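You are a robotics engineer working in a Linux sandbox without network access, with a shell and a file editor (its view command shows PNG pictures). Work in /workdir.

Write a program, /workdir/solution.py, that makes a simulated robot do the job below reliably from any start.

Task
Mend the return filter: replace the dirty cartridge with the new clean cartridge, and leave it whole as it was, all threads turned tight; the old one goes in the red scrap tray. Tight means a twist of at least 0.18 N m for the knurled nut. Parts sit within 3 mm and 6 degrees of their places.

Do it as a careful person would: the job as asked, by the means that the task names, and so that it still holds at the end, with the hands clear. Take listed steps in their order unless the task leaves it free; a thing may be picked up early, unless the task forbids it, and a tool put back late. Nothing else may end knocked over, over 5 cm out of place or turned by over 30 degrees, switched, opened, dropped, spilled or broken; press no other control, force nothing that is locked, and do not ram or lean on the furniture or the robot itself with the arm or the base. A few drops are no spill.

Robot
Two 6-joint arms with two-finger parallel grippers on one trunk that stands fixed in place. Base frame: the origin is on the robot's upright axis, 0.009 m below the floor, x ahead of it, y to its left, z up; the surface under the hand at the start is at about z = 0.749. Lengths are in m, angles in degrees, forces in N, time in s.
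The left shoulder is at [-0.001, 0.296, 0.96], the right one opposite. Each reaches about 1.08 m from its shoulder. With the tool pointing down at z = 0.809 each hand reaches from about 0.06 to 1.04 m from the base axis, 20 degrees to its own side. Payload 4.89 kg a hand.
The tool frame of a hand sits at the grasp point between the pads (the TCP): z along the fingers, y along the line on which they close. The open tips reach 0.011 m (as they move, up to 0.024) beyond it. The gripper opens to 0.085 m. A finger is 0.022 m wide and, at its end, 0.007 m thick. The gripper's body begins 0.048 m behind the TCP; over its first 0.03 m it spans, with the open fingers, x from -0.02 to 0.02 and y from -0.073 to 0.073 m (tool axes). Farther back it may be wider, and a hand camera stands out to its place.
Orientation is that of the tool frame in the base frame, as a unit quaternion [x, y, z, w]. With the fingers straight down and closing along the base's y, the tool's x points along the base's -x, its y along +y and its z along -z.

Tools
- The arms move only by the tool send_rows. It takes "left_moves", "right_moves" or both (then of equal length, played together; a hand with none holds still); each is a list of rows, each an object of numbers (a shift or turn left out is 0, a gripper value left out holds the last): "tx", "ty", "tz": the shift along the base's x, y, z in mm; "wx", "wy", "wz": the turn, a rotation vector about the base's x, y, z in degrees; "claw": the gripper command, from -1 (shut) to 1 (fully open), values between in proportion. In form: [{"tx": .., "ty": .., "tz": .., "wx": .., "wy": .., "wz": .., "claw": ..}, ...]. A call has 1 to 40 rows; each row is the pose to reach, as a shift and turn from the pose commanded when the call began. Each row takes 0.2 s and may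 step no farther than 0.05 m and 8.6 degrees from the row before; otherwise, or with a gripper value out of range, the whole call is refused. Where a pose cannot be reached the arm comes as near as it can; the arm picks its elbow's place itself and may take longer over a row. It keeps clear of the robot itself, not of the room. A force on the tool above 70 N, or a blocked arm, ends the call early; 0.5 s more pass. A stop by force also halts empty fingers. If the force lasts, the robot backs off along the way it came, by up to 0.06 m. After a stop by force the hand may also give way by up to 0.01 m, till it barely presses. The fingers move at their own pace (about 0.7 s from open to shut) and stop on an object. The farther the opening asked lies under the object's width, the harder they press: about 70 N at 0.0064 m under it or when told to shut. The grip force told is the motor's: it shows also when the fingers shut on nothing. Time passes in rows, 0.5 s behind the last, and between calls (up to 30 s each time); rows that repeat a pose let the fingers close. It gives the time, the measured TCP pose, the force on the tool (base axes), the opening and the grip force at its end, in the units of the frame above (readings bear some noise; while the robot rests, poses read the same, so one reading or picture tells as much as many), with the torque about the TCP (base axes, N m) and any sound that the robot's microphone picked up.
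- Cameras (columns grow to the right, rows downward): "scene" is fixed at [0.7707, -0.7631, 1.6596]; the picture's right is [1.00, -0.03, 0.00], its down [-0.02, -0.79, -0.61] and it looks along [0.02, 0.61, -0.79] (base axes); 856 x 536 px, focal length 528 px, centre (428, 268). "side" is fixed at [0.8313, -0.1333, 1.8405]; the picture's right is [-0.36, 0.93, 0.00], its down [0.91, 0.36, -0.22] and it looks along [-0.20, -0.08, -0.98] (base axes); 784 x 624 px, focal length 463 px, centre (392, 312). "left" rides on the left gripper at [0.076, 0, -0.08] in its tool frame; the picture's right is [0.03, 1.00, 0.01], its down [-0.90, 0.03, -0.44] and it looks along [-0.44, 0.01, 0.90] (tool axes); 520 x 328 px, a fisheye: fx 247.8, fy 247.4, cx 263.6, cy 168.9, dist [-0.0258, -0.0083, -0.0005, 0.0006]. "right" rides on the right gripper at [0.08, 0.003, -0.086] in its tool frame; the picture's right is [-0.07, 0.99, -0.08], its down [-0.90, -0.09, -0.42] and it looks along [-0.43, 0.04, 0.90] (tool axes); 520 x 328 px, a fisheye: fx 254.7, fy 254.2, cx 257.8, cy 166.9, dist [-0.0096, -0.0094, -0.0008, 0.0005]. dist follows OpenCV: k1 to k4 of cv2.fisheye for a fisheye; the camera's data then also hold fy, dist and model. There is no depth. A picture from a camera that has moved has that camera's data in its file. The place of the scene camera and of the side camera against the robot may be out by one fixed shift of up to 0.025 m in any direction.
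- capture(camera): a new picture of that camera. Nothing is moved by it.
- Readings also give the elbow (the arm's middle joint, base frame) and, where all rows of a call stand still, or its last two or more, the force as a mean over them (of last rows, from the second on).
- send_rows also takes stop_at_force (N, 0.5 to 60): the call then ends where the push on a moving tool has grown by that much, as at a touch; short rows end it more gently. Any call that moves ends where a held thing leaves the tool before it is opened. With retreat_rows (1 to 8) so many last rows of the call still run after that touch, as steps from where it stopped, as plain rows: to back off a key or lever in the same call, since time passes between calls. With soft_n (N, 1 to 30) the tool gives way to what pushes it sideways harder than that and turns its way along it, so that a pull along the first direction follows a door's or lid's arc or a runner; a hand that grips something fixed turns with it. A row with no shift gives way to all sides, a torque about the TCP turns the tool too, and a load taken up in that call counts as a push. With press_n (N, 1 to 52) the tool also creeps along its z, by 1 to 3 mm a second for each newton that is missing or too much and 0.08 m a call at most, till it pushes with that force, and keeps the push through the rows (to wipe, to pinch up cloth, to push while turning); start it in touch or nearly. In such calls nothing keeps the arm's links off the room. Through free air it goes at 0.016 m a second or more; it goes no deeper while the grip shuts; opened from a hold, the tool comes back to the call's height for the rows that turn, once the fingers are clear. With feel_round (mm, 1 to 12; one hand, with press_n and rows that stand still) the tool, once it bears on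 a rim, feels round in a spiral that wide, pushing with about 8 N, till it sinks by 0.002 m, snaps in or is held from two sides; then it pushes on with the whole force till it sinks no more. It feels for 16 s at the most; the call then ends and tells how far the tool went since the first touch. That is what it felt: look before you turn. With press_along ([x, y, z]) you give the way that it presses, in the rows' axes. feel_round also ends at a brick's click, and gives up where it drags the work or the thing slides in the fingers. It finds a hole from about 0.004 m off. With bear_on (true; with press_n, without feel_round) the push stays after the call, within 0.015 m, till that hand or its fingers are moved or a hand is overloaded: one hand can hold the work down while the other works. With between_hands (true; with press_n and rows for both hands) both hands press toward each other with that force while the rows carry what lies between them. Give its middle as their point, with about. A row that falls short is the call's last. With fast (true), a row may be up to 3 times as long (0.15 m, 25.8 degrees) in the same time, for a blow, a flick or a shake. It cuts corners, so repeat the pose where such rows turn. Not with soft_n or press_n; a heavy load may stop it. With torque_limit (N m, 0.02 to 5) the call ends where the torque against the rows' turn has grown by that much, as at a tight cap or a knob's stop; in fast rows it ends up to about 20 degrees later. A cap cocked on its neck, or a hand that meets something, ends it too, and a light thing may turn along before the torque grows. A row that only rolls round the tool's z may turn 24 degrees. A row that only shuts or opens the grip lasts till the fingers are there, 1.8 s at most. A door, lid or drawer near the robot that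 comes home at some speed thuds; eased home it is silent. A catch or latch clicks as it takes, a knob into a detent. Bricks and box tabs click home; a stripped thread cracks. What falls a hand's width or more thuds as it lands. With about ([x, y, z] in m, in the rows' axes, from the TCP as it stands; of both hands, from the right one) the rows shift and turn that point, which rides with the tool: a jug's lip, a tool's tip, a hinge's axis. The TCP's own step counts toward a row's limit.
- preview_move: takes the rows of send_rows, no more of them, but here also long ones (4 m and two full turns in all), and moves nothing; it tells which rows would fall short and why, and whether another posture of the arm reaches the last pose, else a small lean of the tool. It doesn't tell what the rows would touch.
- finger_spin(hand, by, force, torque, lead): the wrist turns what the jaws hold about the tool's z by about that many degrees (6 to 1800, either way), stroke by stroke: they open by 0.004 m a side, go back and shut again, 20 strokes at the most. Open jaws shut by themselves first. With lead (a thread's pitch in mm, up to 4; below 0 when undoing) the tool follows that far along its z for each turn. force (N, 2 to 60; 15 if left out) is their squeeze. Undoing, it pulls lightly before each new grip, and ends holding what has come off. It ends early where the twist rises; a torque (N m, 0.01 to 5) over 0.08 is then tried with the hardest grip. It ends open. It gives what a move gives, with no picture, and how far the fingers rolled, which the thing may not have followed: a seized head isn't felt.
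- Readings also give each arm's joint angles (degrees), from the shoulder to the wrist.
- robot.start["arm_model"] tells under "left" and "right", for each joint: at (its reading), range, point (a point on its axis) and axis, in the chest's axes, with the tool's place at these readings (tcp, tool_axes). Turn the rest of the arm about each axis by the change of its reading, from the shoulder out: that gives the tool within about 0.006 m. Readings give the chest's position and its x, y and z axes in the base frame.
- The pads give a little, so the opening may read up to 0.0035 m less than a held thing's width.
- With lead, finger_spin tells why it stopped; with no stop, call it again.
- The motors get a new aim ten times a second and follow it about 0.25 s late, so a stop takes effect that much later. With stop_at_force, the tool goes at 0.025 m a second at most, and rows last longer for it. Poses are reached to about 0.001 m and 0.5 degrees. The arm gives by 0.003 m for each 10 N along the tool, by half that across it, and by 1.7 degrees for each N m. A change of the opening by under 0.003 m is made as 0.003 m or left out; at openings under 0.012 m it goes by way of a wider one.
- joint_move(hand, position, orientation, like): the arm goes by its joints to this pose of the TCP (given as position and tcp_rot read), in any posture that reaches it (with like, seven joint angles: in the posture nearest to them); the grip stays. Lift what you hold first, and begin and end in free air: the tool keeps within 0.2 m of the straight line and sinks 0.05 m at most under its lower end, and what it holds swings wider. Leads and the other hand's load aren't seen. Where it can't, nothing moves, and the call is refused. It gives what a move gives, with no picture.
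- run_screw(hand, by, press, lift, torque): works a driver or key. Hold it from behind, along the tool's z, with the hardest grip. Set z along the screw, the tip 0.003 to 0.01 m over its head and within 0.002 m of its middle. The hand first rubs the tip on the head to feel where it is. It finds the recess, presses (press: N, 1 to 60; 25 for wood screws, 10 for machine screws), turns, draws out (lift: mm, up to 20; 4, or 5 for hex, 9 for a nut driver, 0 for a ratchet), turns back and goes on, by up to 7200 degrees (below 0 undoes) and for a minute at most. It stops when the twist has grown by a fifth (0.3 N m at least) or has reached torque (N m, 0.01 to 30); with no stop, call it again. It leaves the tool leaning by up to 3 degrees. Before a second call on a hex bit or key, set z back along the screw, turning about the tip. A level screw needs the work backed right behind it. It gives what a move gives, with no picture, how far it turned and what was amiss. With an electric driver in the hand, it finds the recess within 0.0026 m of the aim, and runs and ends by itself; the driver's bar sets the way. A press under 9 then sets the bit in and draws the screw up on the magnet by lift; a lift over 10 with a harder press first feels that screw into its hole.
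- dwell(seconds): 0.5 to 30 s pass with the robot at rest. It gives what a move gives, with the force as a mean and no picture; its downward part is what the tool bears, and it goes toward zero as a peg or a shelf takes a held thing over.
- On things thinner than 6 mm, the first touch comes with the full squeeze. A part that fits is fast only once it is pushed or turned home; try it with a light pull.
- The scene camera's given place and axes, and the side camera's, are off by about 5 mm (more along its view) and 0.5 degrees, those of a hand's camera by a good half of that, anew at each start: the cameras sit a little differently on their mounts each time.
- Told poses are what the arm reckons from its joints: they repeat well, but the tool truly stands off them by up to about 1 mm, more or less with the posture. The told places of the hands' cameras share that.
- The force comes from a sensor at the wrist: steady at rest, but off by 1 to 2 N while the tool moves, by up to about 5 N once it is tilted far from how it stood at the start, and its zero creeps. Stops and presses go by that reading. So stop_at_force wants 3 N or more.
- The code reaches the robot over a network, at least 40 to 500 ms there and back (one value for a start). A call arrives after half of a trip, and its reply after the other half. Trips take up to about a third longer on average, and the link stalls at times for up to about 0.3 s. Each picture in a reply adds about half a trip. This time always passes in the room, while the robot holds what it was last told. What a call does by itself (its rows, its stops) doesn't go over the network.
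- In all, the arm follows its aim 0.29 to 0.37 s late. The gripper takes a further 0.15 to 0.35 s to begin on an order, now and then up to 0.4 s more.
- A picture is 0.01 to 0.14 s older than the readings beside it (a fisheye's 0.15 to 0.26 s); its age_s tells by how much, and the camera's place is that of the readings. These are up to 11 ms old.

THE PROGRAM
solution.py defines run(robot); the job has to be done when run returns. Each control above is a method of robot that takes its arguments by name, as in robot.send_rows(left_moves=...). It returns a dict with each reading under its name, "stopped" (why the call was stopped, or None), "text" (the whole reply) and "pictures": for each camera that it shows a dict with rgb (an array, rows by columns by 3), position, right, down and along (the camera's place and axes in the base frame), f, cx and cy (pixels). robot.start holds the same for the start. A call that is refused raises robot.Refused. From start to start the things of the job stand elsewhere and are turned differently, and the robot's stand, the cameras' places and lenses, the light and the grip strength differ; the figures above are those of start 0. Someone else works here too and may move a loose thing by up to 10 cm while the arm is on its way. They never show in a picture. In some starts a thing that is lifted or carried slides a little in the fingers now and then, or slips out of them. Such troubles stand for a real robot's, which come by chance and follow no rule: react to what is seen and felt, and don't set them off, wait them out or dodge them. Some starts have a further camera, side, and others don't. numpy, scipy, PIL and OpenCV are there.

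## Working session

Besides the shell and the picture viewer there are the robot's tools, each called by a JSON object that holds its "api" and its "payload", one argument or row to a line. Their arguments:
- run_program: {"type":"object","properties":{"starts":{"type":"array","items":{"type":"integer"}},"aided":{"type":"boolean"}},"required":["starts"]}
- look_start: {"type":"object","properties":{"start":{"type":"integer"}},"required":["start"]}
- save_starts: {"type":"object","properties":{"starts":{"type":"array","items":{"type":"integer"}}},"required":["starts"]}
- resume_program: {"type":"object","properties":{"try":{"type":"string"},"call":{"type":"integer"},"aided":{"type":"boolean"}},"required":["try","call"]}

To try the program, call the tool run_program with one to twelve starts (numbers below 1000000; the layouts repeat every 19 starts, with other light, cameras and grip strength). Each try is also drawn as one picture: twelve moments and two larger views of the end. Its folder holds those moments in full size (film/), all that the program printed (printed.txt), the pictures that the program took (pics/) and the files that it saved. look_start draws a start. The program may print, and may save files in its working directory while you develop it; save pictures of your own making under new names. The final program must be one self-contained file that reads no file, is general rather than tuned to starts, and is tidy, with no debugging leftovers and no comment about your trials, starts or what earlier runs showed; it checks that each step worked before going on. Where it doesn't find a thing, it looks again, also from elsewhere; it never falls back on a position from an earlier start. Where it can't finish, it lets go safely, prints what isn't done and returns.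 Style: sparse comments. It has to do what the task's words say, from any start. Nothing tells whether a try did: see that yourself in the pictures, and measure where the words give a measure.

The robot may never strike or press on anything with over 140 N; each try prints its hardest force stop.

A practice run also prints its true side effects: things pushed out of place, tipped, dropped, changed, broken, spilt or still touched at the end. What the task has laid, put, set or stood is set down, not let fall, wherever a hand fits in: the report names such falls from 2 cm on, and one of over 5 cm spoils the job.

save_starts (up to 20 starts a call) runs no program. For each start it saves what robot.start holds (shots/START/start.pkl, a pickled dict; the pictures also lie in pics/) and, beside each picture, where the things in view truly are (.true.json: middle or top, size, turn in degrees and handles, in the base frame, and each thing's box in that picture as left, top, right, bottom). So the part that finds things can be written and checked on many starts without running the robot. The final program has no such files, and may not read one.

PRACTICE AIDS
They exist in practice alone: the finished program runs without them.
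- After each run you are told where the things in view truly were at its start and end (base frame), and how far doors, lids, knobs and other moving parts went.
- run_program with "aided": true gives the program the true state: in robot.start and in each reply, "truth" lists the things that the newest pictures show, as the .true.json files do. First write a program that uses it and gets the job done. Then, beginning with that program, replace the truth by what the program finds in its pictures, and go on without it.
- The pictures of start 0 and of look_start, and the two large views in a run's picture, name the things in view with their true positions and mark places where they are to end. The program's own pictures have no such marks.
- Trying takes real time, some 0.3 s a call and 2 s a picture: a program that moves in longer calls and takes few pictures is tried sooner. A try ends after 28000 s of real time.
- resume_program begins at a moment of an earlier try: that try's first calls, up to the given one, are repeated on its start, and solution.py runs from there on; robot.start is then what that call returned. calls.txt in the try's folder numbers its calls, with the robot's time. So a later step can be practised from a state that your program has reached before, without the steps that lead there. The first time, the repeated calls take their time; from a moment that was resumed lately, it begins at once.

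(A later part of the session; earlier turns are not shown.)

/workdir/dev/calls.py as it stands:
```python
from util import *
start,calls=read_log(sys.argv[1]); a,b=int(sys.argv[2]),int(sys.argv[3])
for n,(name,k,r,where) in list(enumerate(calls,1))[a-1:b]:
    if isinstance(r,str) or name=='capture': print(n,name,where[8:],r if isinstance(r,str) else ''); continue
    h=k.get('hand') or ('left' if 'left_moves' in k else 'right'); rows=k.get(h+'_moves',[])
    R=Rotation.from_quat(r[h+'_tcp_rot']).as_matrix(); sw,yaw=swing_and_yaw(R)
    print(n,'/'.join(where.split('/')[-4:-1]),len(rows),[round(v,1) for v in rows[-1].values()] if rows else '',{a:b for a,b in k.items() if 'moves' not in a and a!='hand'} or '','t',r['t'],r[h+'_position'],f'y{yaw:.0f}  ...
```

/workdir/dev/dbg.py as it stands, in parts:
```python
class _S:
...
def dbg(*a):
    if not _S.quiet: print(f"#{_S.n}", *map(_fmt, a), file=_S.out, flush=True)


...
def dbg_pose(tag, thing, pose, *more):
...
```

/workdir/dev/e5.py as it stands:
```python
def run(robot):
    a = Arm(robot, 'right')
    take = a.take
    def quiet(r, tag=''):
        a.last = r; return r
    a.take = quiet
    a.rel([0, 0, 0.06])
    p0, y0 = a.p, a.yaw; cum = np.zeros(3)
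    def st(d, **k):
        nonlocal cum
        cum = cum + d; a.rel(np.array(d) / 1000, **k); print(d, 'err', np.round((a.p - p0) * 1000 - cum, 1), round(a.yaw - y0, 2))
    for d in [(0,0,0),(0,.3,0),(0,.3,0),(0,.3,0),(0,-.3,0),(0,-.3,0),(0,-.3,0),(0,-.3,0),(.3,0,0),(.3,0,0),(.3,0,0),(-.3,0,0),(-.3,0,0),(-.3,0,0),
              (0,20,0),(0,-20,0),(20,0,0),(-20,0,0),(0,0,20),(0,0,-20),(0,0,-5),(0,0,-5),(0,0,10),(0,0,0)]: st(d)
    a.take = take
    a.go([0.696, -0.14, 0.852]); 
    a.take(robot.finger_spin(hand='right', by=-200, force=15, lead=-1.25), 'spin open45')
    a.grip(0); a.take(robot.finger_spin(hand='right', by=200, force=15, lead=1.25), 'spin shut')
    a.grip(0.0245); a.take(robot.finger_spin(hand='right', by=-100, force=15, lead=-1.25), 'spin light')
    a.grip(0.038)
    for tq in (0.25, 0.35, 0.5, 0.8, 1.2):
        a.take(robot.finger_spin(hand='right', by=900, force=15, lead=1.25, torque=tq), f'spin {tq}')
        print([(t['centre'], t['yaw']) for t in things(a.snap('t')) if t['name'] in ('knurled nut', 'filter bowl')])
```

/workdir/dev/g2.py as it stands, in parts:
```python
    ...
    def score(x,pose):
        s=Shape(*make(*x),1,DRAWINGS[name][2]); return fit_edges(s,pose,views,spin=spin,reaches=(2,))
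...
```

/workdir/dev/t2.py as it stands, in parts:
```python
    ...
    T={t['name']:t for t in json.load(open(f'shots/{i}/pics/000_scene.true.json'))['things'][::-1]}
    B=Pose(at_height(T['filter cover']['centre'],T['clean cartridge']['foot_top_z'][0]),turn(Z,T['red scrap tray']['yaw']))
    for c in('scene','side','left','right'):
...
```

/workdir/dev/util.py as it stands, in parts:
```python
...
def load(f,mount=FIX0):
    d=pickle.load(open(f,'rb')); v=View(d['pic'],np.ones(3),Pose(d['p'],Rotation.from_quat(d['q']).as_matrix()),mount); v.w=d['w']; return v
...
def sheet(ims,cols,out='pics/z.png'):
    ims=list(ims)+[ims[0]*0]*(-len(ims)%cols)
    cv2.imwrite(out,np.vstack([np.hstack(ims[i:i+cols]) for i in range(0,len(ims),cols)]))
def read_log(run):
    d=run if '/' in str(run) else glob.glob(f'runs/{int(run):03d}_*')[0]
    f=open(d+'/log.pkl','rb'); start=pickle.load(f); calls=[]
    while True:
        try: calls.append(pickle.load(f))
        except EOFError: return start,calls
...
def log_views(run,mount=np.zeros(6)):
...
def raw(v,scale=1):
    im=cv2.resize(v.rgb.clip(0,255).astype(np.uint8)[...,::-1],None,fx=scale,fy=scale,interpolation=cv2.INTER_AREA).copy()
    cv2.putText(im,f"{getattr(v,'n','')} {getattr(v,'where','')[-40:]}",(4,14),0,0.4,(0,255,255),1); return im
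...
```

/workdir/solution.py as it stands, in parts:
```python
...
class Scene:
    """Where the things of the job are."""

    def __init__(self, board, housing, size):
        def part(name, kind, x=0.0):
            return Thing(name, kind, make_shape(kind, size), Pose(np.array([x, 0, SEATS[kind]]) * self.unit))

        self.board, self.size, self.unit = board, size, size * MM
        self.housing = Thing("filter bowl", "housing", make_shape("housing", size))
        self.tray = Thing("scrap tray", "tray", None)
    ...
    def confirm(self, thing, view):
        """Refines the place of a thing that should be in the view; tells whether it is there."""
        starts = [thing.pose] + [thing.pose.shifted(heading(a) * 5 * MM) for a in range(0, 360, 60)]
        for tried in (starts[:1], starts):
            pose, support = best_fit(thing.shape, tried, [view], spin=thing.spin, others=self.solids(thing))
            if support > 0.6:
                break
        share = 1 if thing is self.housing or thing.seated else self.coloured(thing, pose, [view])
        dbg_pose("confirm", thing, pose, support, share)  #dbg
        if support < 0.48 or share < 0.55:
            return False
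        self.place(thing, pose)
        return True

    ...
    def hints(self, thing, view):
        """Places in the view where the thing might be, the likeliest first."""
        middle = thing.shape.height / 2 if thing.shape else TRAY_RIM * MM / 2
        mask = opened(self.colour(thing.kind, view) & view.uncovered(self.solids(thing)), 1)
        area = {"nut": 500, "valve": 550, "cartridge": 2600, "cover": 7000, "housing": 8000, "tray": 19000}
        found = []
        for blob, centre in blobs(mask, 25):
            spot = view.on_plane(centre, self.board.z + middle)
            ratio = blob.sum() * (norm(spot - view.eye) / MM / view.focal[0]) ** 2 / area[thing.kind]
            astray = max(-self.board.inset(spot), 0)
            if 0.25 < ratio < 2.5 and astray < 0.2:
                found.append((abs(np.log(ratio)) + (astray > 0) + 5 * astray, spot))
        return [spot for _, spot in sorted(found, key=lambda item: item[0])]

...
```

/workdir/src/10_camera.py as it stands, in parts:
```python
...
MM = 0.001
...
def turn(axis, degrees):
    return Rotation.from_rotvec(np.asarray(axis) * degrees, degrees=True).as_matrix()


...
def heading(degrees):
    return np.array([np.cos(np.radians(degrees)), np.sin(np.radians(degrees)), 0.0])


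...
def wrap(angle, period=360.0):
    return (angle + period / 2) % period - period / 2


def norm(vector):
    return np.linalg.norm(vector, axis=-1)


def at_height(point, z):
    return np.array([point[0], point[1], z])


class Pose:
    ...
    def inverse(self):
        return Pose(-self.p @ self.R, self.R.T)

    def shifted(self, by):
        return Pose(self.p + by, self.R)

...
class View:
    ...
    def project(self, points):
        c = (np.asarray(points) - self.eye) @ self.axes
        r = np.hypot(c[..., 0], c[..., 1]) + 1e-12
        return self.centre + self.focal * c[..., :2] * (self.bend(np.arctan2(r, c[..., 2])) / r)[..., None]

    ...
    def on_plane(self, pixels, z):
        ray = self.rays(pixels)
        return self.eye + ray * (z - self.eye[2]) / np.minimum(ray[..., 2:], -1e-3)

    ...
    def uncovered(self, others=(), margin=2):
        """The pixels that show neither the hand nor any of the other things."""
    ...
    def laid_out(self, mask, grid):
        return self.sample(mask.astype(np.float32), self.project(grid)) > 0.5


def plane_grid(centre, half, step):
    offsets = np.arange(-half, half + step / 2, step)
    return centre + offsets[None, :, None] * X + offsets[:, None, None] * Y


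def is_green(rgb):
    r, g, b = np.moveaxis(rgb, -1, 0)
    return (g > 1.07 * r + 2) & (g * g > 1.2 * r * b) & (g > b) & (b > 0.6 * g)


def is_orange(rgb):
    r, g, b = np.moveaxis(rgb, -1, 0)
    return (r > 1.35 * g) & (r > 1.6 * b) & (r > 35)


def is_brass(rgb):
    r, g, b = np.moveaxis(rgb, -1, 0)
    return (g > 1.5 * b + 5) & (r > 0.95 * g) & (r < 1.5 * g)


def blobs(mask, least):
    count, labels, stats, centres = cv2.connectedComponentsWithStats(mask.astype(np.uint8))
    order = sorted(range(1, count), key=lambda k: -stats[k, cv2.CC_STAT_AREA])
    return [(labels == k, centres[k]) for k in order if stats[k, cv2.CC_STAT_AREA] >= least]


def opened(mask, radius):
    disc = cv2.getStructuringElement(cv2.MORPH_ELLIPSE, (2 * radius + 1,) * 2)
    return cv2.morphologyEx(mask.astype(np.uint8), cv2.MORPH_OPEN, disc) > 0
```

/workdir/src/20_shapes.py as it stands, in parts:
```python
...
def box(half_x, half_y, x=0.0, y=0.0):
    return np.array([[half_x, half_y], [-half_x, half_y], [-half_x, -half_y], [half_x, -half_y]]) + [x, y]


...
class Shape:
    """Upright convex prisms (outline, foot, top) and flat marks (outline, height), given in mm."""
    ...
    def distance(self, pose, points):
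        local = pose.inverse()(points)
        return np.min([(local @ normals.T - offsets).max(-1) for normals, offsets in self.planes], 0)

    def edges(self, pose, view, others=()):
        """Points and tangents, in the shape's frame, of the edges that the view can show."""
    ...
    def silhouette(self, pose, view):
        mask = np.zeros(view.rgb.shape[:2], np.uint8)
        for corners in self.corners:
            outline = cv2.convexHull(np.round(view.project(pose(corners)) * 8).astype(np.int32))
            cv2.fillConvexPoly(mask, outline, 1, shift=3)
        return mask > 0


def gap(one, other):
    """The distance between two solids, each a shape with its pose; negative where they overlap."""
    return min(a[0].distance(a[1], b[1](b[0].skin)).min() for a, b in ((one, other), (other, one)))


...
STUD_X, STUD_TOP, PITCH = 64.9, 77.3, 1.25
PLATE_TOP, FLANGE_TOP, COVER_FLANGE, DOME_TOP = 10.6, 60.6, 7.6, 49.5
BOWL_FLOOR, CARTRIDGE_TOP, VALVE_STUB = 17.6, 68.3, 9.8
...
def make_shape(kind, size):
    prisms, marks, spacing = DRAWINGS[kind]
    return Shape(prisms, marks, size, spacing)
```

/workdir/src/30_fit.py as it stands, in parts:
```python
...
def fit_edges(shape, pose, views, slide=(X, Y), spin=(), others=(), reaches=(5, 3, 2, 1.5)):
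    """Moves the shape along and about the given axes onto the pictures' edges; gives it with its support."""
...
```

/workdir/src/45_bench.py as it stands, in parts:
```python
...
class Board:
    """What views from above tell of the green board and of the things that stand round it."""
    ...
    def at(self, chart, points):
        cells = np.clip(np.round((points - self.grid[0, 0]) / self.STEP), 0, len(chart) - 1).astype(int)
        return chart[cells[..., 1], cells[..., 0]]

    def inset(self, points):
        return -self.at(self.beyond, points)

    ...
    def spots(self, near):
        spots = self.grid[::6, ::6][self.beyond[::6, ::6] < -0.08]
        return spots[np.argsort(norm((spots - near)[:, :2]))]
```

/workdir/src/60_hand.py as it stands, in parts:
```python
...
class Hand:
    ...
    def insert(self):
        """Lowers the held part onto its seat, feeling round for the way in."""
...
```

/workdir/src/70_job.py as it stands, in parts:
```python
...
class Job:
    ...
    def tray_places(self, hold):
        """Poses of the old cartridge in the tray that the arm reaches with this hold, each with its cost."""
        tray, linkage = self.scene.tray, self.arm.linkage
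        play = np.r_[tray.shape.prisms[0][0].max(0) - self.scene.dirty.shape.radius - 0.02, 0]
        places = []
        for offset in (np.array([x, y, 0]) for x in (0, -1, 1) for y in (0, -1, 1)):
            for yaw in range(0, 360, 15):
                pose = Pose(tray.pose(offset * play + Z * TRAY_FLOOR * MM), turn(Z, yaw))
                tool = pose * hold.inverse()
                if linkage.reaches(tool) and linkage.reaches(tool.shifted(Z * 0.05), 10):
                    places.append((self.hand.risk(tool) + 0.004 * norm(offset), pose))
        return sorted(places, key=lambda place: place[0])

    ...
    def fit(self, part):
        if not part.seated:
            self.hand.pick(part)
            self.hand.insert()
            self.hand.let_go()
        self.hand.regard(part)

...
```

```bash
cd /workdir && cat > dev/hist.py <<'E'
from util import *
# true in-hand poses and moves of things away from the hand
for d in sys.argv[1:]:
    start,calls=read_log(d); last=start; known={}; print('==',d); h='right'
    for n,(name,k,r,where) in enumerate(calls,1):
        if isinstance(r,str): continue
        if name!='capture': last=r; continue
        h=k['camera']
        if h=='scene': continue
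        t=Pose(last[h+'_position'],Rotation.from_quat(last[h+'_tcp_rot']).as_matrix())
        for x in r['truth']:
            if 'centre' not in x: continue
            c=np.array(x['centre']); loc=t.inverse()(c); seen=known.setdefault(x['name'],[])
            if 'hover' in where and abs(loc[1])<.008 and norm(loc)<.056: print(f'  {n} held {x["name"][:14]} x{loc[0]*1000:.1f} z{loc[2]*1000:.1f} tilt{x["tilt"]}',end=';'); seen.append(c)
            elif seen and min(norm((c-s)[:2]) for s in seen)>.006: print(f'\n  {n} MOVED',x['name'],seen[-1],c,'yaw',x['yaw'],'tilt',x['tilt'],where[8:]); seen.append(c)
            else: seen.append(c)
    print()
E
python3 dev/hist.py runs/012_start0 runs/013_start{1,2,3,4,5,6,11} | sed 's/ held knurled//g; s/ held//g; s/filter //g; s/bypass //g; s/cartridg//g'; python3 dev/calls.py runs/013_start4 103 116 | cut -c1-200
```

```text
== runs/012_start0

  4 MOVED knurled nut [ 0.696 -0.14   0.835] [ 0.784 -0.235  0.834] yaw 86.0 tilt 0 survey/look_over/look
  49 nut x0.3 z25.1 tilt1;  66 nut x-0.7 z26.4 tilt1;  85 cover x-0.3 z44.0 tilt0;  100 valve x0.6 z26.0 tilt1;  114 dirty  x-2.1 z38.3 tilt1;  127 clean  x-0.1 z37.8 tilt1;  145 valve x-0.3 z25.1 tilt0;  158 cover x-0.4 z43.9 tilt0;  173 nut x-0.3 z25.1 tilt0;  192 nut x-0.8 z24.9 tilt0;
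== runs/013_start1

  4 MOVED knurled nut [ 0.699 -0.187  0.827] [ 0.797 -0.269  0.828] yaw 136.0 tilt 0 survey/look_over/look
  53 nut x0.3 z26.1 tilt1;
  73 MOVED knurled nut [ 0.774 -0.099  0.759] [ 0.853 -0.187  0.759] yaw -48.0 tilt 180 attempt/find/outlooks/look_at/look

== runs/013_start2

  4 MOVED knurled nut [ 0.699 -0.128  0.825] [ 0.793 -0.215  0.827] yaw -129.0 tilt 0 survey/look_over/look
  49 nut x-0.2 z29.0 tilt1;  66 nut x1.4 z26.0 tilt1;  81 cover x-0.4 z45.0 tilt0;  95 valve x-0.9 z25.0 tilt0;  109 dirty  x-4.6 z37.6 tilt0;  123 clean  x-0.6 z37.3 tilt0;  138 valve x-0.5 z26.1 tilt0;  152 cover x-1.1 z44.7 tilt0;  166 nut x0.6 z24.1 tilt0;  184 nut x1.1 z25.5 tilt0;
== runs/013_start3

  4 MOVED knurled nut [ 0.707 -0.14   0.826] [ 0.799 -0.221  0.826] yaw -82.0 tilt 0 survey/look_over/look
  50 nut x-0.1 z26.3 tilt1;  69 nut x0.5 z25.3 tilt2;  87 cover x0.4 z42.9 tilt0;  101 valve x-0.0 z25.6 tilt0;
== runs/013_start4

  4 MOVED knurled nut [0.637 0.058 0.819] [0.766 0.066 0.821] yaw -142.0 tilt 0 survey/look_over/look
  48 nut x-1.2 z26.3 tilt1;  64 nut x-0.3 z24.8 tilt2;  78 cover x0.2 z44.6 tilt0;  92 valve x1.2 z24.7 tilt0;  108 dirty  x-17.0 z32.5 tilt0;  122 clean  x0.1 z36.7 tilt1;
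  136 MOVED valve [0.815 0.088 0.755] [0.881 0.045 0.756] yaw 70.0 tilt 102 attempt/find/outlooks/look_at/look

== runs/013_start5

  4 MOVED knurled nut [ 0.715 -0.091  0.815] [ 0.809 -0.177  0.815] yaw 50.0 tilt 0 survey/look_over/look
  51 nut x-0.7 z23.4 tilt0;  72 nut x0.3 z23.5 tilt1;  87 cover x-0.2 z43.2 tilt0;  101 valve x-0.5 z25.0 tilt1;  116 dirty  x-4.6 z37.4 tilt1;  129 clean  x-0.0 z39.6 tilt1;
  145 MOVED valve [0.758 0.086 0.751] [ 0.807 -0.048  0.752] yaw 99.0 tilt 54 attempt/find/outlooks/look_at/look

== runs/013_start6

  4 MOVED knurled nut [ 0.686 -0.137  0.827] [ 0.789 -0.219  0.826] yaw -108.0 tilt 0 survey/look_over/look

  4 MOVED motor oil bottle [ 0.598 -0.367  0.852] [0.669 0.342 0.852] yaw -132.0 tilt 0 survey/look_over/look
  54 nut x-0.4 z27.1 tilt0;  72 nut x-0.6 z26.3 tilt1;  89 cover x-0.4 z46.0 tilt0;  103 valve x1.3 z26.5 tilt0;  117 dirty  x-6.9 z38.5 tilt1;  131 clean  x-0.3 z38.4 tilt1;  145 valve x-0.1 z25.9 tilt0;  162 cover x0.3 z45.5 tilt0;  179 nut x-0.8 z26.3 tilt1;  197 nut x-0.6 z26.2 tilt1;
== runs/013_start11

  4 MOVED knurled nut [ 0.652 -0.213  0.828] [ 0.782 -0.206  0.826] yaw 3.0 tilt 0 survey/look_over/look
  58 nut x-0.4 z27.0 tilt1;  74 nut x-0.8 z27.0 tilt1;  88 cover x-0.5 z45.4 tilt0;  103 valve x0.6 z27.4 tilt0;  119 dirty  x-18.7 z33.6 tilt0;  132 clean  x-0.1 z37.8 tilt0;  149 valve x-0.5 z26.7 tilt1;  170 cover x0.4 z44.2 tilt1;  186 nut x-0.4 z26.2 tilt1;  204 nut x0.7 z25.6 tilt0;
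  217 MOVED knurled nut [ 0.653 -0.213  0.826] [ 0.814 -0.176  0.757] yaw 90.0 tilt 180 attempt/screw_on/regard/look

103 scrap/pick/grip 3 [0.0, 0.0, 0.0, 0.0, 0.0, 0.0, -1.0]  t 510.6 [0.709, 0.0632, 0.8298] y4 s40.1 w 0.0432 F [1.6, -0.3, 0.5] 
104 pick/take/feel 11 [0.0, 0.0, 49.0, 0.0, 0.0, 0.0] {'stop_at_force': 55} t 513.7 [0.7085, 0.0633, 0.8788] y4 s40.1 w 0.0432 F [1.1, 0.0, -1.3] 
105 hover/travel/move 3 [0.0, 0.0, 10.0, 0.0, -0.0, 0.0]  t 515.4 [0.7083, 0.0631, 0.8883] y4 s40.1 w 0.0432 F [0.9, -0.2, -1.6] 
106 hover/travel/move 40 [307.9, 15.0, -26.7, -1.2, -1.3, -167.4]  t 524.3 [1.0168, 0.0782, 0.8612] y-163 s39.2 w 0.0432 F [-0.1, 0.6, 0.0] 
107 hover/travel/move 1 [3.3, 0.2, -0.7, 1.2, -0.5, -1.4]  t 525.3 [1.0205, 0.0784, 0.8618] y-165 s40.1 w 0.0432 F [-0.1, 0.5, -0.6] 
108 capture attempt/scrap/hover/look 
109 scrap/set_down/move 4 [-1.1, -0.2, -33.9, -0.1, 0.1, -0.1]  t 527.4 [1.0188, 0.0781, 0.8277] y-165 s40.1 w 0.0432 F [0.1, -0.2, 0.3] 
110 set_down/lower/feel 9 [-0.0, -0.0, -17.8, 0.0, 0.0, 0.0] {'stop_at_force': 4} t 529.7 [1.0192, 0.0781, 0.816] y-165 s40.1 w 0.0432 F [0.6, 0.6, 1.9] stopped in row 8 (left ha
111 set_down/let_go/grip 3 [0.0, 0.0, 0.0, 0.0, 0.0, 0.0, 0.5]  t 531.6 [1.0192, 0.078, 0.8159] y-165 s40.1 w 0.0628 F [0.8, 0.6, 1.4] 
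112 let_go/rise/move 4 [0.0, 0.0, 50.0, -0.0, 0.0, -0.0]  t 533.2 [1.0193, 0.0782, 0.8653] y-165 s40.1 w 0.0628 F [0.0, 0.3, 0.8] 
113 capture attempt/scrap/regard/look 
114 reach_round/travel/move 29 [-121.4, 47.3, -2.7, -57.6, -9.7, 159.0, 0.5]  t 540.4 [0.8977, 0.1253, 0.8629] y4 s0.6 w 0.0628 F [1.7, 0.1, 0.9] 
115 capture attempt/fit/pick/reach_round/regard/look 
116 reach_round/settle/move 3 [-0.8, -0.0, -24.0, -0.4, 0.4, -0.0]  t 542.4 [0.897, 0.1255, 0.839] y4 s0.4 w 0.0628 F [0.7, -0.2, 1.6] 
```

```bash
cd /workdir && python3 - <<'E'
import sys; sys.path.insert(0,'dev')
from util import *
ims=[]
for s,ns in((4,(97,99,108,115,142)),(1,(73,)),(11,(204,)),(33,(31,)),(5,(151,))):
    st,V=log_views(f'runs/013_start{s}'); ims+=[raw(v) for v in V if v.n in ns]
    if s==4:
        for v in V:
            if v.n>=97: print(v.n,[(t['centre'],t['tilt']) for t in v.truth if 'valve' in t['name']],end=' ')
sheet(ims,3)
E
```

```text
97 [([0.815, 0.088, 0.755], 0)] 99 [([0.815, 0.088, 0.755], 0)] 108 [] 113 [] 115 [([0.815, 0.088, 0.755], 0)] 122 [] 131 [([0.815, 0.088, 0.755], 0)] 133 [] 136 [([0.881, 0.045, 0.756], 102)] 138 [([0.881, 0.045, 0.756], 102)] 140 [([0.881, 0.045, 0.756], 102)] 142 [([0.881, 0.045, 0.756], 102)] 144 [([0.881, 0.045, 0.756], 102)] 146 [([0.881, 0.045, 0.756], 102)] 148 [([0.881, 0.045, 0.756], 102)] 150 [([0.881, 0.045, 0.756], 102)] 
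```

View /workdir/pics/z.png

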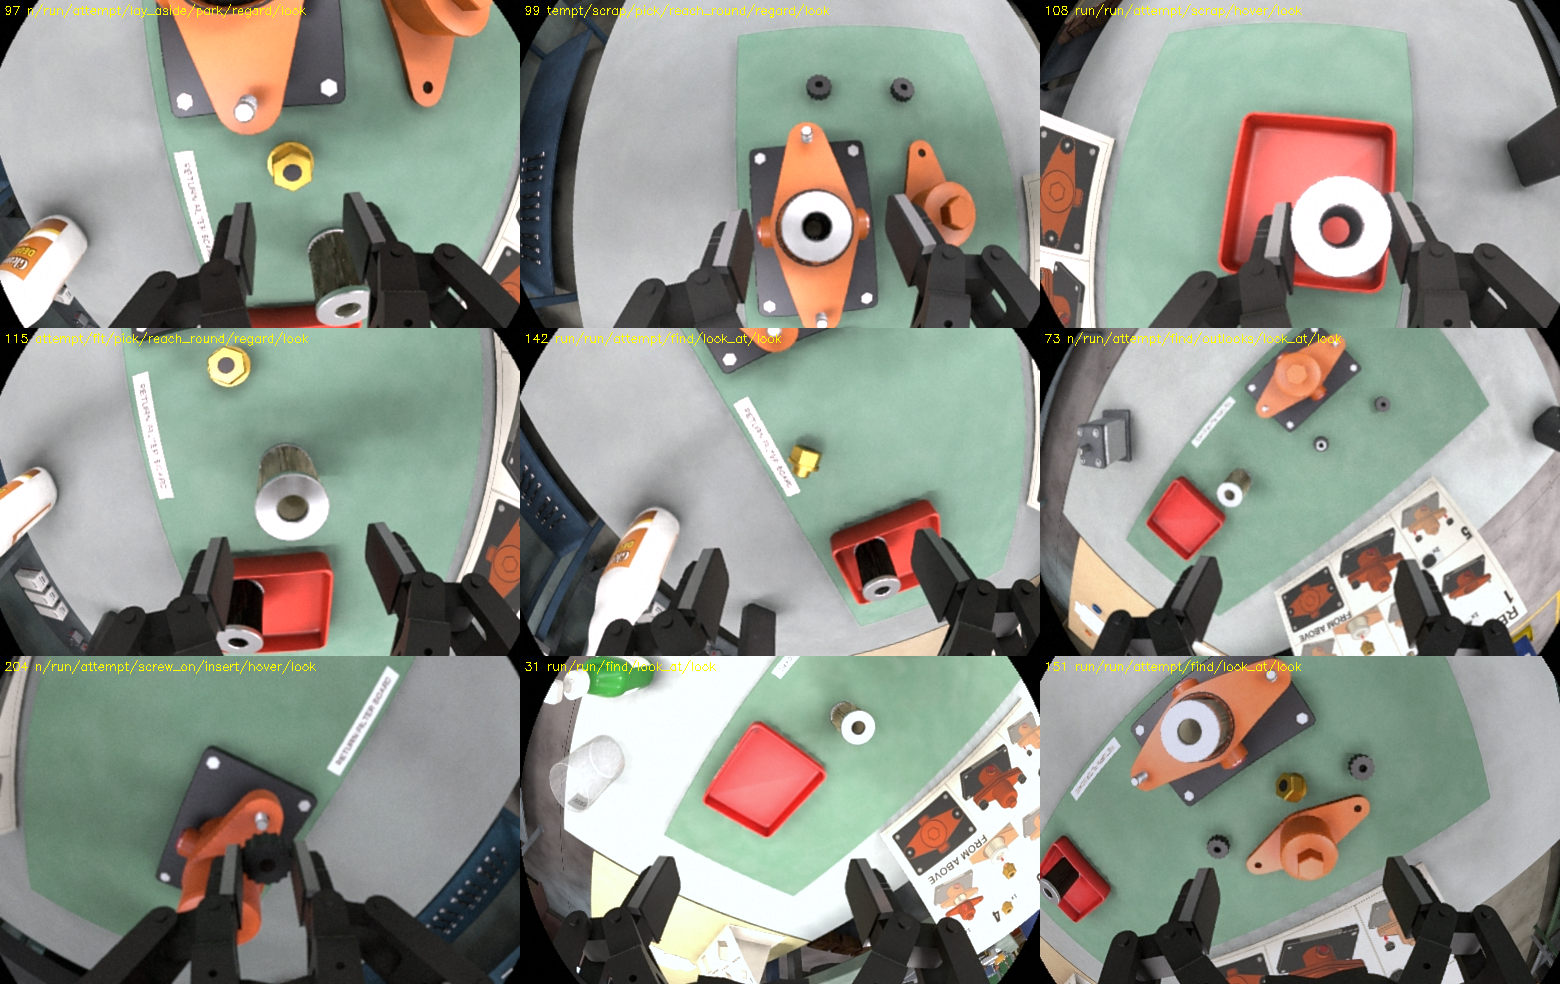

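```bash
cd /workdir
python3 dev/calls.py runs/013_start4 130 135 | cut -c1-200; grep -h " held " runs/013_start{2,5,6,11}/dbg.txt | awk '{print $3,$4,$12,$13,$15,$16}' | tr '\n' ';'; grep -h "lowered.*nut" runs/013_start{2,6,11}/dbg.txt | tr '\n' ';'; grep -h text runs/013*/dbg.txt | cut -c1-150 | sed 's/^#[0-9]*//' | sort | uniq -c | sort -rn | head
```

```text
130 let_go/rise/move 4 [0.0, 0.0, 50.0, -0.0, 0.0, -0.0]  t 572.3 [0.7013, 0.0614, 0.8804] y4 s0.3 w 0.0628 F [1.3, -0.9, 0.1] 
131 capture attempt/fit/regard/look 
132 reach_round/travel/move 7 [113.9, 26.1, -50.5, -0.2, 0.1, 1.6, -0.0]  t 575.0 [0.8154, 0.0884, 0.8299] y5 s0.2 w 0.042 F [0.7, -0.2, 0.8] 
133 capture attempt/fit/pick/reach_round/regard/look 
134 look_at/travel/move 5 [0.0, 0.0, 70.0, -0.0, -0.0, 0.0]  t 577.4 [0.8156, 0.0877, 0.8995] y5 s0.3 w 0.042 F [1.0, -0.2, -0.3] 
135 look_at/travel/move 9 [-0.4, -0.2, 182.1, -0.2, 0.1, -19.6, 1.0]  t 580.0 [0.8145, 0.0878, 1.0824] y-14 s0.4 w 0.0852 F [1.0, -0.4, 0.6] 
near nut 0.5427 [-0.55 3.8] 0.8695;far nut 0.5969 [-0.2 1.4] 0.9336;cover [0.8907 [0.13 1.7e-14 0.1153 |;bypass valve 0.725 [0.16 0.77] 3.911;dirty cartridge 0.7243 [-0.67 0.75] -1.582;clean cartridge 0.6587 [0.58 -0.3] 1.473;bypass valve 0.7675 [-0.76 1.8] 4.052;cover [0.7455 [0.32 -1.2e-13 0.07374 |;near nut 0.6253 [-1.6 0.6] -0.958;far nut 0.6719 [-0.2 0.37] -0.6714;near nut 0.6132 [-1.8 0.92] -0.3414;far nut 0.723 [0.3300 1.0271] 1.215;cover [0.8600 [0.95 4.4e-14 0.0627 |;bypass valve 0.7239 [-1.6 1.1] -2.877;dirty cartridge 0.7601 [-0.56 0.89] -1.618;clean cartridge 0.6867 [-0.19 4.2] 1.636;t 562.1 -0.4, -0.5] in row;near nut 0.6633 [-0.56 2.2] -0.05572;far nut 0.7249 [-1.2 2] 0.1143;cover [0.9124 [-0.67 6.4e-14 -0.3465 |;bypass valve 0.7962 [-0.38 1.5] 3.3;dirty cartridge 0.7876 [-0.86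 0.071] -2.258;clean cartridge 0.7274 [-0.83 0.96] 1.086;bypass valve 0.7678 [-0.62 1.4] 4.015;cover [0.7372 [0.35 9.8e-15 -0.08408 |;near nut 0.7353 [-0.69 0.46] 0.1287;far nut 0.7583 [-1.5 0.67] -0.4443;near nut 0.5662 [-0.63 2.4] 0.8757;far nut 0.5754 [-1.4 1.7] -2.69;cover [0.6522 [0.064 -1.2e-14 -0.3245 |;bypass valve 0.5571 [-0.52 1.8] 3.961;dirty cartridge 0.8881 [-1.7 -0.91] -2.535;clean cartridge 0.5893 [-0.093 0.81] 1.679;bypass valve 0.6955 [-0.48 1.3] 5.2;cover [0.7168 [0.25 1.7e-15 -0.2115 |;near nut 0.6446 [-3.3 4] 0.2571;far nut 0.52 [-3.2 4.5] -1.368;#51 lowered near nut [0.19 -0.64 -0.36];#68 lowered far nut [0.11 -0.053 0.63];#171 lowered near nut [0.2 -0.44 -0.46];#189 lowered far nut [-0.054 -0.32 -0.16];#56 lowered near nut [-0.19 -0.14 0.64];#74 lowered far nut [-0.3 0.096 0.37];#181 lowered near nut [0.12 -0.014 -1.6];#201 lowered far nut [0.97 -0.6 -1.4];#60 lowered near nut [0.29 -0.045 -1.5];#76 lowered far nut [0.3245 -0.2271 1.0215];#190 lowered near nut [0.39 -0.25 -4.1];#210 lowered far nut [0.81 0.052 -4.4];
```

```bash
cd /workdir && cp -r src bak/src_013 && cat >> src/30_fit.py <<'E'


def best_fit(shape, starts, views, **options):
    return max((fit_edges(shape, start, views, **options) for start in starts), key=lambda fit: fit[1])


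def edge_maps(view, known, slack):
    """For eight directions, how near each pixel is to an edge that the known solids do not explain."""
    gx, gy = (cv2.Sobel(view.tone, -1, *order) / 8 for order in ((1, 0), (0, 1)))
    doubled = np.arctan2(2 * (gx * gy).sum(2), (gx * gx - gy * gy).sum(2))
    strength = np.clip((np.hypot(norm(gx), norm(gy)) - 4) / 10, 0, 1) * view.uncovered()
    for shape, pose in known:
        for pixel in view.project(pose(shape.edges(pose, view, known)[0])):
            cv2.circle(strength, np.round(pixel).astype(int).tolist(), 2, 0, -1)
    maps = [strength * np.maximum(-np.cos(doubled - k * np.pi / 4), 0) for k in range(8)]
    return np.array([cv2.GaussianBlur(cv2.dilate(m, np.ones((slack, slack))), (0, 0), slack / 2) for m in maps])


def sweep(shape, R, footholds, views, maps):
    """Sets the shape, turned by R, on each foothold; gives the pose that meets most edges, with its score."""
    origins = footholds - at_height(R @ shape.middle, (shape.skin @ R[2]).min())
    pose, scores = Pose(np.median(origins, 0), R), np.zeros(len(origins))
    for view, chart in zip(views, maps):
        points, tangents = shape.edges(pose, view)
        every = slice(0, None, 1 + len(points) // 70)
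        pixels = view.project(pose(points[every]))
        along = view.project(pose((points + tangents * MM)[every])) - pixels
        bins = np.round(np.arctan2(along[:, 1], along[:, 0]) * 8 / np.pi).astype(int) % 8
        shifts = view.project(origins + R @ shape.middle) - view.project(pose(shape.middle))
        u, v = ((shifts[:, None, i] + pixels[:, i] + 0.5).astype(int).clip(0, chart.shape[2 - i] - 1) for i in (0, 1))
        scores += chart[bins, v, u].sum(1) / max(len(bins), 20)
    return Pose(origins[scores.argmax()], R), scores.max()
E
cat > src/50_scene.py <<'E'


TRAY_RIM, TRAY_FLOOR, BOARD_THICKNESS = 30, 4, 8
SEATS = {"cartridge": BOWL_FLOOR, "valve": BOWL_FLOOR + CARTRIDGE_TOP - VALVE_STUB, "cover": FLANGE_TOP,
         "nut": FLANGE_TOP + COVER_FLANGE}
# The least turn about its axis after which a thing is the same again; round things have none.
SYMMETRY = {"housing": 180, "tray": 180, "cover": 180, "valve": 60}
# The tilts, about its own x, at which a thing can rest.
RESTS = {"nut": (0, 180, 90, 45), "valve": (0, 180, 100, 54), "cartridge": (0, 90), "cover": (0, 180, 95, 135),
         "housing": (0,), "tray": (0,)}
AREAS = {"nut": 500, "valve": 650, "cartridge": 2600, "cover": 7000, "housing": 18000, "tray": 19000}


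class Thing:
    def __init__(self, name, kind, shape, seat=None):
        self.name, self.kind, self.shape, self.seat = name, kind, shape, seat
        self.pose, self.seated, self.missing = None, False, True

    @property
    def solid(self):
        return self.shape, self.pose

    @property
    def middle(self):
        return self.pose(self.shape.middle)

    def spin(self, pose):
        return (Z,) if self.kind in SYMMETRY or 20 < pose.tilt < 160 else ()

    def orientations(self, tilt):
        step = 15 if self.shape.radius < 0.03 else 10
        span = 360 if tilt % 180 else SYMMETRY.get(self.kind, 1)
        rolls = (0, 30) if self.kind == "valve" and tilt == 54 else (0,)
        return [turn(Z, yaw) @ turn(X, tilt) @ turn(Z, roll) for yaw in range(0, span, step) for roll in rolls]


def turned(pose, degrees):
    return Pose(pose.p, pose.R @ turn(Z, degrees))


def tray_shape(length, width):
    x, y = length / 2, width / 2
    walls = [box(1.5, y, side * (x - 1.5)) for side in (-1, 1)] + [box(x, 1.5, 0, side * (y - 1.5)) for side in (-1, 1)]
    return Shape([(box(x, y), 0, TRAY_FLOOR)] + [(wall, 0, TRAY_RIM) for wall in walls], spacing=5)


def colour_of(kind, view):
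    """The pixels that have the colour by which such a thing is told from others."""
    rgb = view.smooth
    if kind in SYMMETRY:
        return is_brass(rgb) if kind == "valve" else is_orange(rgb)
    green = is_green(rgb)
    return (rgb.max(2) < 0.9 * np.median(rgb[green][:, 1] if green.sum() > 500 else rgb)) & ~green & ~is_orange(rgb)


class Scene:
    """Where the things of the job are."""

    def __init__(self, board, housing, size):
        def part(name, kind, x=0.0):
            return Thing(name, kind, make_shape(kind, size), Pose(np.array([x, 0, SEATS[kind]]) * self.unit))

        self.board, self.size, self.unit = board, size, size * MM
        self.housing = Thing("filter bowl", "housing", make_shape("housing", size))
        self.tray = Thing("scrap tray", "tray", None)
        self.nuts = [part("near nut", "nut", -STUD_X), part("far nut", "nut", STUD_X)]
        self.cover, self.valve = part("cover", "cover"), part("bypass valve", "valve")
        self.dirty, self.clean = part("dirty cartridge", "cartridge"), part("clean cartridge", "cartridge")
        fitted = [*self.nuts, self.cover, self.valve, self.dirty]
        self.things = [self.housing, self.tray, self.clean, *fitted]
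        for thing in fitted:
            thing.seated, thing.missing = True, False
        self.place(self.housing, housing)

    def place(self, thing, pose):
        thing.pose, thing.missing = pose, False
        for part in self.things:
            if thing is self.housing and part.seated:
                part.pose = pose * part.seat

    def solids(self, *but):
        return [thing.solid for thing in self.things if not thing.missing and thing not in but]

    def ground(self, points):
        return self.board.z - BOARD_THICKNESS * MM * (self.board.inset(points) < -3 * MM)

    def room(self, solids, *but):
        """How far the solids stay from the bench and from the things on it."""
        skin = np.concatenate([pose(shape.skin) for shape, pose in solids])
        low, high = skin.min(0) - 0.05, skin.max(0) + 0.05
        near = [(shape, pose) for shape, pose in self.solids(*but)
                if ((pose(shape.skin) > low) & (pose(shape.skin) < high)).all(1).any()]
        return min([(skin[:, 2] - self.ground(skin)).min()] + [gap(one, other) for one in solids for other in near])

    def link_room(self, links):
        points = np.concatenate([np.linspace(a, b, 3 + int(norm(b - a) / 0.03)) for a, b, _ in links[2:]])
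        low = points[points[:, 2] < self.board.z + 0.22]
        if not len(low):
            return 1.0
        apart = [low[:, 2] - self.board.z] + [shape.distance(pose, low) for shape, pose in self.solids()]
        return np.min(apart) - links[-1][2]

    def plausible(self, thing, pose, support, views):
        """Whether a fit has enough edges for it, and the thing's colour rather than the board's within them."""
        if thing is self.housing:
            return support > 0.48
        counts = np.array([0, 0, 1])
        for view in views:
            inner = thing.shape.silhouette(pose, view) & view.uncovered()
            counts += [colour_of(thing.kind, view)[inner].sum(), is_green(view.smooth)[inner].sum(), inner.sum()]
        dbg_pose("plausible", thing, pose, support, counts[:2] / counts[2])  #dbg
        return support > 0.48 and counts[0] > 0.15 * counts[2] and counts[1] < 0.35 * counts[2]

    def confirm(self, thing, view):
        """Refines the place of a thing that should be in the view; tells whether it is there."""
        starts = [thing.pose] + [thing.pose.shifted(heading(a) * 5 * MM) for a in range(0, 360, 60)]
        for tried in (starts[:1], starts):
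            pose, support = best_fit(thing.shape, tried, [view], spin=thing.spin(thing.pose), others=self.solids(thing))
            if support > 0.65:
                break
        if thing is self.housing: dbg_pose("confirm", thing, pose, support)  #dbg
        if not self.plausible(thing, pose, support, [view]):
            return False
        self.place(thing, pose)
        return True

    def confirm_seated(self, part, views):
        """Tells whether a part shows on its seat."""
        seat, others = self.housing.pose * part.seat, self.solids(part)
        starts = [turned(seat, yaw).shifted(Z * rise * MM) for rise in ((0, 4, 8) if part.kind == "nut" else (0,))
                  for yaw in ((0, 20, -20) if part.kind == "valve" else (0,))]
        pose, support = best_fit(part.shape, starts, views, slide=(Z,), spin=part.spin(seat), others=others)
        _, support = fit_edges(part.shape, pose, views, others=others, reaches=(2, 1.5))
        dbg_pose("seated", part, pose, support, (pose.p[2] - seat.p[2]) / MM)  #dbg
        if support < 0.5:
            return False
        part.seated = True
        self.place(part, pose if part.kind == "nut" else Pose(seat.p, pose.R))
        return True

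    def hints(self, thing, view):
        """Places in the view where the thing might be, the likeliest first."""
        colour = colour_of(thing.kind, view)
        on_board = self.board.inset(view.on_plane(np.indices(colour.shape[::-1]).T, self.board.z)) > 6 * MM
        unknown = view.uncovered(self.solids(thing))
        masks = [colour & (view.uncovered() if thing.kind == "valve" else unknown),
                 unknown & (colour | on_board & ~is_green(view.smooth))]
        found = []
        for blob, centre in (item for mask in masks for item in blobs(opened(mask, 1), 25)):
            spot = view.on_plane(centre, self.board.z + (thing.shape.height if thing.shape else TRAY_RIM * MM) / 2)
            ratio = blob.sum() * (norm(spot - view.eye) / MM / view.focal[0]) ** 2 / AREAS[thing.kind]
            astray = max(-self.board.inset(spot), 0)
            cluttered = astray > 0.01 and self.board.at(self.board.to_clutter, spot) == 0
            if 0.2 < ratio < 2.5 and astray < 0.3 and colour[blob].mean() > 0.15 and not cluttered:
                found.append((abs(np.log(ratio)) + (astray > 0) + 5 * astray, spot))
        return [spot for _, spot in sorted(found, key=lambda item: item[0])]

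    def footholds(self, thing, spot):
        """Points on the free level surfaces round the spot."""
        flat = plane_grid(at_height(spot, 0), 0.025 + thing.shape.radius / 3, 1.5 * MM).reshape(-1, 3)
        points, solids = [flat + Z * self.ground(flat)[:, None]], self.solids(thing)
        for shape, pose in solids:
            for top in {top for _, _, top in shape.prisms if shape.radius > 0.018 and pose.tilt < 5}:
                level = flat + Z * (pose.p[2] + top)
                points.append(level[shape.distance(pose, level - Z * MM) < -0.5 * MM])
        points = np.concatenate(points)
        return points[np.all([shape.distance(pose, points + Z * 3 * MM) > 0 for shape, pose in solids], 0)]

    def recognise(self, thing, spots, views):
        """Tries to make the thing out near the spots, however it may lie."""
        if thing.shape is None:
            return self.measure_tray(spots[0], views)
        shape, others = thing.shape, self.solids(thing)
        maps = [edge_maps(view, others, 3 if shape.radius < 0.018 else 5) for view in views]
        grounds = [points for points in (self.footholds(thing, spot) for spot in spots) if len(points)]
        fits = []
        for tilt in RESTS[thing.kind]:
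            swept = [sweep(shape, R, points, views, maps) for R in thing.orientations(tilt) for points in grounds]
            for start, _ in sorted(swept, key=lambda fit: -fit[1])[:3]:
                fits.append(fit_edges(shape, start, views, spin=thing.spin(start), others=others))
        fits.sort(key=lambda fit: -fit[1])
        dbg("fits", *[f"{p.tilt:.0f}:{s:.2f}" for p, s in fits])  #dbg
        if not fits:
            return False
        pose, support = fits[0]
        if thing.seat:
            free = best_fit(shape, [start for start, _ in fits[:4]], views, slide=(X, Y, Z), spin=(X, Y, Z),
                            others=others, reaches=(6, 5, 4, 3, 3, 2, 2, 1.5))
            dbg_pose("free", thing, *free)  #dbg
            pose, support = free if free[1] > support + 0.08 else fits[0]
        if not self.plausible(thing, pose, support, views):
            return False
        if thing.pose and pose.tilt < 20:
            change = pose.yaw - thing.pose.yaw
            pose = turned(pose, wrap(change, SYMMETRY.get(thing.kind, 1)) - change)
        self.place(thing, pose)
        return True

    def measure_tray(self, spot, views):
        grid = plane_grid(at_height(spot, self.board.z), 0.13, MM)
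        votes = np.zeros(grid.shape[:2])
        for view in views:
            near = norm(view.on_plane(np.indices(view.rgb.shape[1::-1]).T, spot[2]) - spot) < 0.13
            for blob, _ in blobs(is_orange(view.smooth) & near & view.uncovered(self.solids()), 500)[:1]:
                outline = cv2.convexHull(cv2.findNonZero(blob.astype(np.uint8)))
                filled = cv2.fillConvexPoly(np.zeros(blob.shape, np.uint8), outline, 1)
                votes += view.laid_out(filled, grid + Z * TRAY_FLOOR * MM) & view.laid_out(
                    filled, grid + Z * TRAY_RIM * MM)
        cells = np.float32(grid[votes >= 2][:, :2] / MM)
        if len(cells) < 0.5 * AREAS["tray"]:
            return False
        (x, y), (length, width), yaw = cv2.minAreaRect(cells)
        dbg("tray", x, y, length, width, yaw, len(cells) / length / width)  #dbg
        if len(cells) < 0.85 * length * width:
            return False
        self.tray.shape = tray_shape(length, width)
        self.place(self.tray, Pose([x * MM, y * MM, self.board.z], turn(Z, yaw)))
        return True
E
cat >> dev/dbg.py <<'E'


def dbg_restore(d, n):
    import pickle
    st = pickle.load(open(f"{d}/state{n}.pkl", "rb"))
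    board = Board.__new__(Board); vars(board).update(pickle.load(open(f"{d}/board.pkl", "rb")))
    scene = Scene(board, Pose(*st["things"]["filter bowl"][0]), st["size"])
    if st["tray"] is not None: scene.tray.shape = tray_shape(*st["tray"].max(0) * 2000)
    for t in scene.things:
        p, t.seated, t.missing = st["things"][t.name]; t.pose = p and Pose(*p)
    return st, scene
E
cat > dev/t8.py <<'E'
from util import *
import time
def case(d,name,state,first,ns):
    st,scene=dbg_restore(d,state); _,V=log_views(d,st['mount']); V={v.n:v for v in V}
    t=[t for t in scene.things if t.name==name][0]; t.missing=True; _S.truth=V[ns[-1]].truth; _S.n=first
    h=scene.hints(t,V[first]); print(d,np.array(h)[:3].tolist()); t0=time.time()
    if h: print(scene.recognise(t,h[:1],[V[n] for n in ns]),round(time.time()-t0,1))
for d in ('1','3','4','5','11'):
    d='runs/013_start'+d; n=max(int(f.split('state')[1][:-4]) for f in glob.glob(d+'/state*')); print(d,n,[(v.n,v.where.split('/')[-3]) for v in log_views(d)[1] if v.n>n][:9])
case('runs/013_start4','bypass valve',133,136,(138,140,142))
case('runs/013_start5','bypass valve',142,145,(147,149,151))
case('runs/013_start3','bypass valve',106,109,(111,113,115))
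case('runs/013_start1','far nut',70,73,(73,))
case('runs/013_start11','far nut',217,217,(217,))
E
python3 dev/t8.py 2>&1 | cut -c1-220
```

```text
runs/013_start1 70 [(73, 'outlooks'), (75, 'find'), (77, 'find'), (79, 'find'), (81, 'outlooks'), (83, 'find'), (85, 'find'), (87, 'find'), (89, 'outlooks')]
runs/013_start3 106 [(109, 'outlooks'), (111, 'find'), (113, 'find'), (115, 'find'), (117, 'outlooks'), (119, 'outlooks'), (121, 'outlooks'), (123, 'outlooks')]
runs/013_start4 133 [(136, 'outlooks'), (138, 'find'), (140, 'find'), (142, 'find'), (144, 'outlooks'), (146, 'outlooks'), (148, 'outlooks'), (150, 'outlooks')]
runs/013_start5 153 [(156, 'outlooks'), (158, 'find'), (160, 'find'), (162, 'find'), (164, 'outlooks'), (166, 'outlooks'), (168, 'outlooks'), (170, 'outlooks')]
runs/013_start11 217 [(219, 'outlooks'), (221, 'find'), (223, 'find'), (225, 'find'), (227, 'outlooks'), (229, 'find'), (231, 'find'), (233, 'find'), (235, 'outlooks')]
Traceback (most recent call last):
  File "/workdir/dev/t8.py", line 10, in <module>
    case('runs/013_start4','bypass valve',133,136,(138,140,142))
    ~~~~^^^^^^^^^^^^^^^^^^^^^^^^^^^^^^^^^^^^^^^^^^^^^^^^^^^^^^^^
  File "/workdir/dev/t8.py", line 5, in case
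    t=[t for t in scene.things if t.name==name][0]; t.missing=True; _S.truth=V[ns[-1]].truth; _S.n=first
                                                                    ^^
NameError: name '_S' is not defined. Did you mean: '_'?
```

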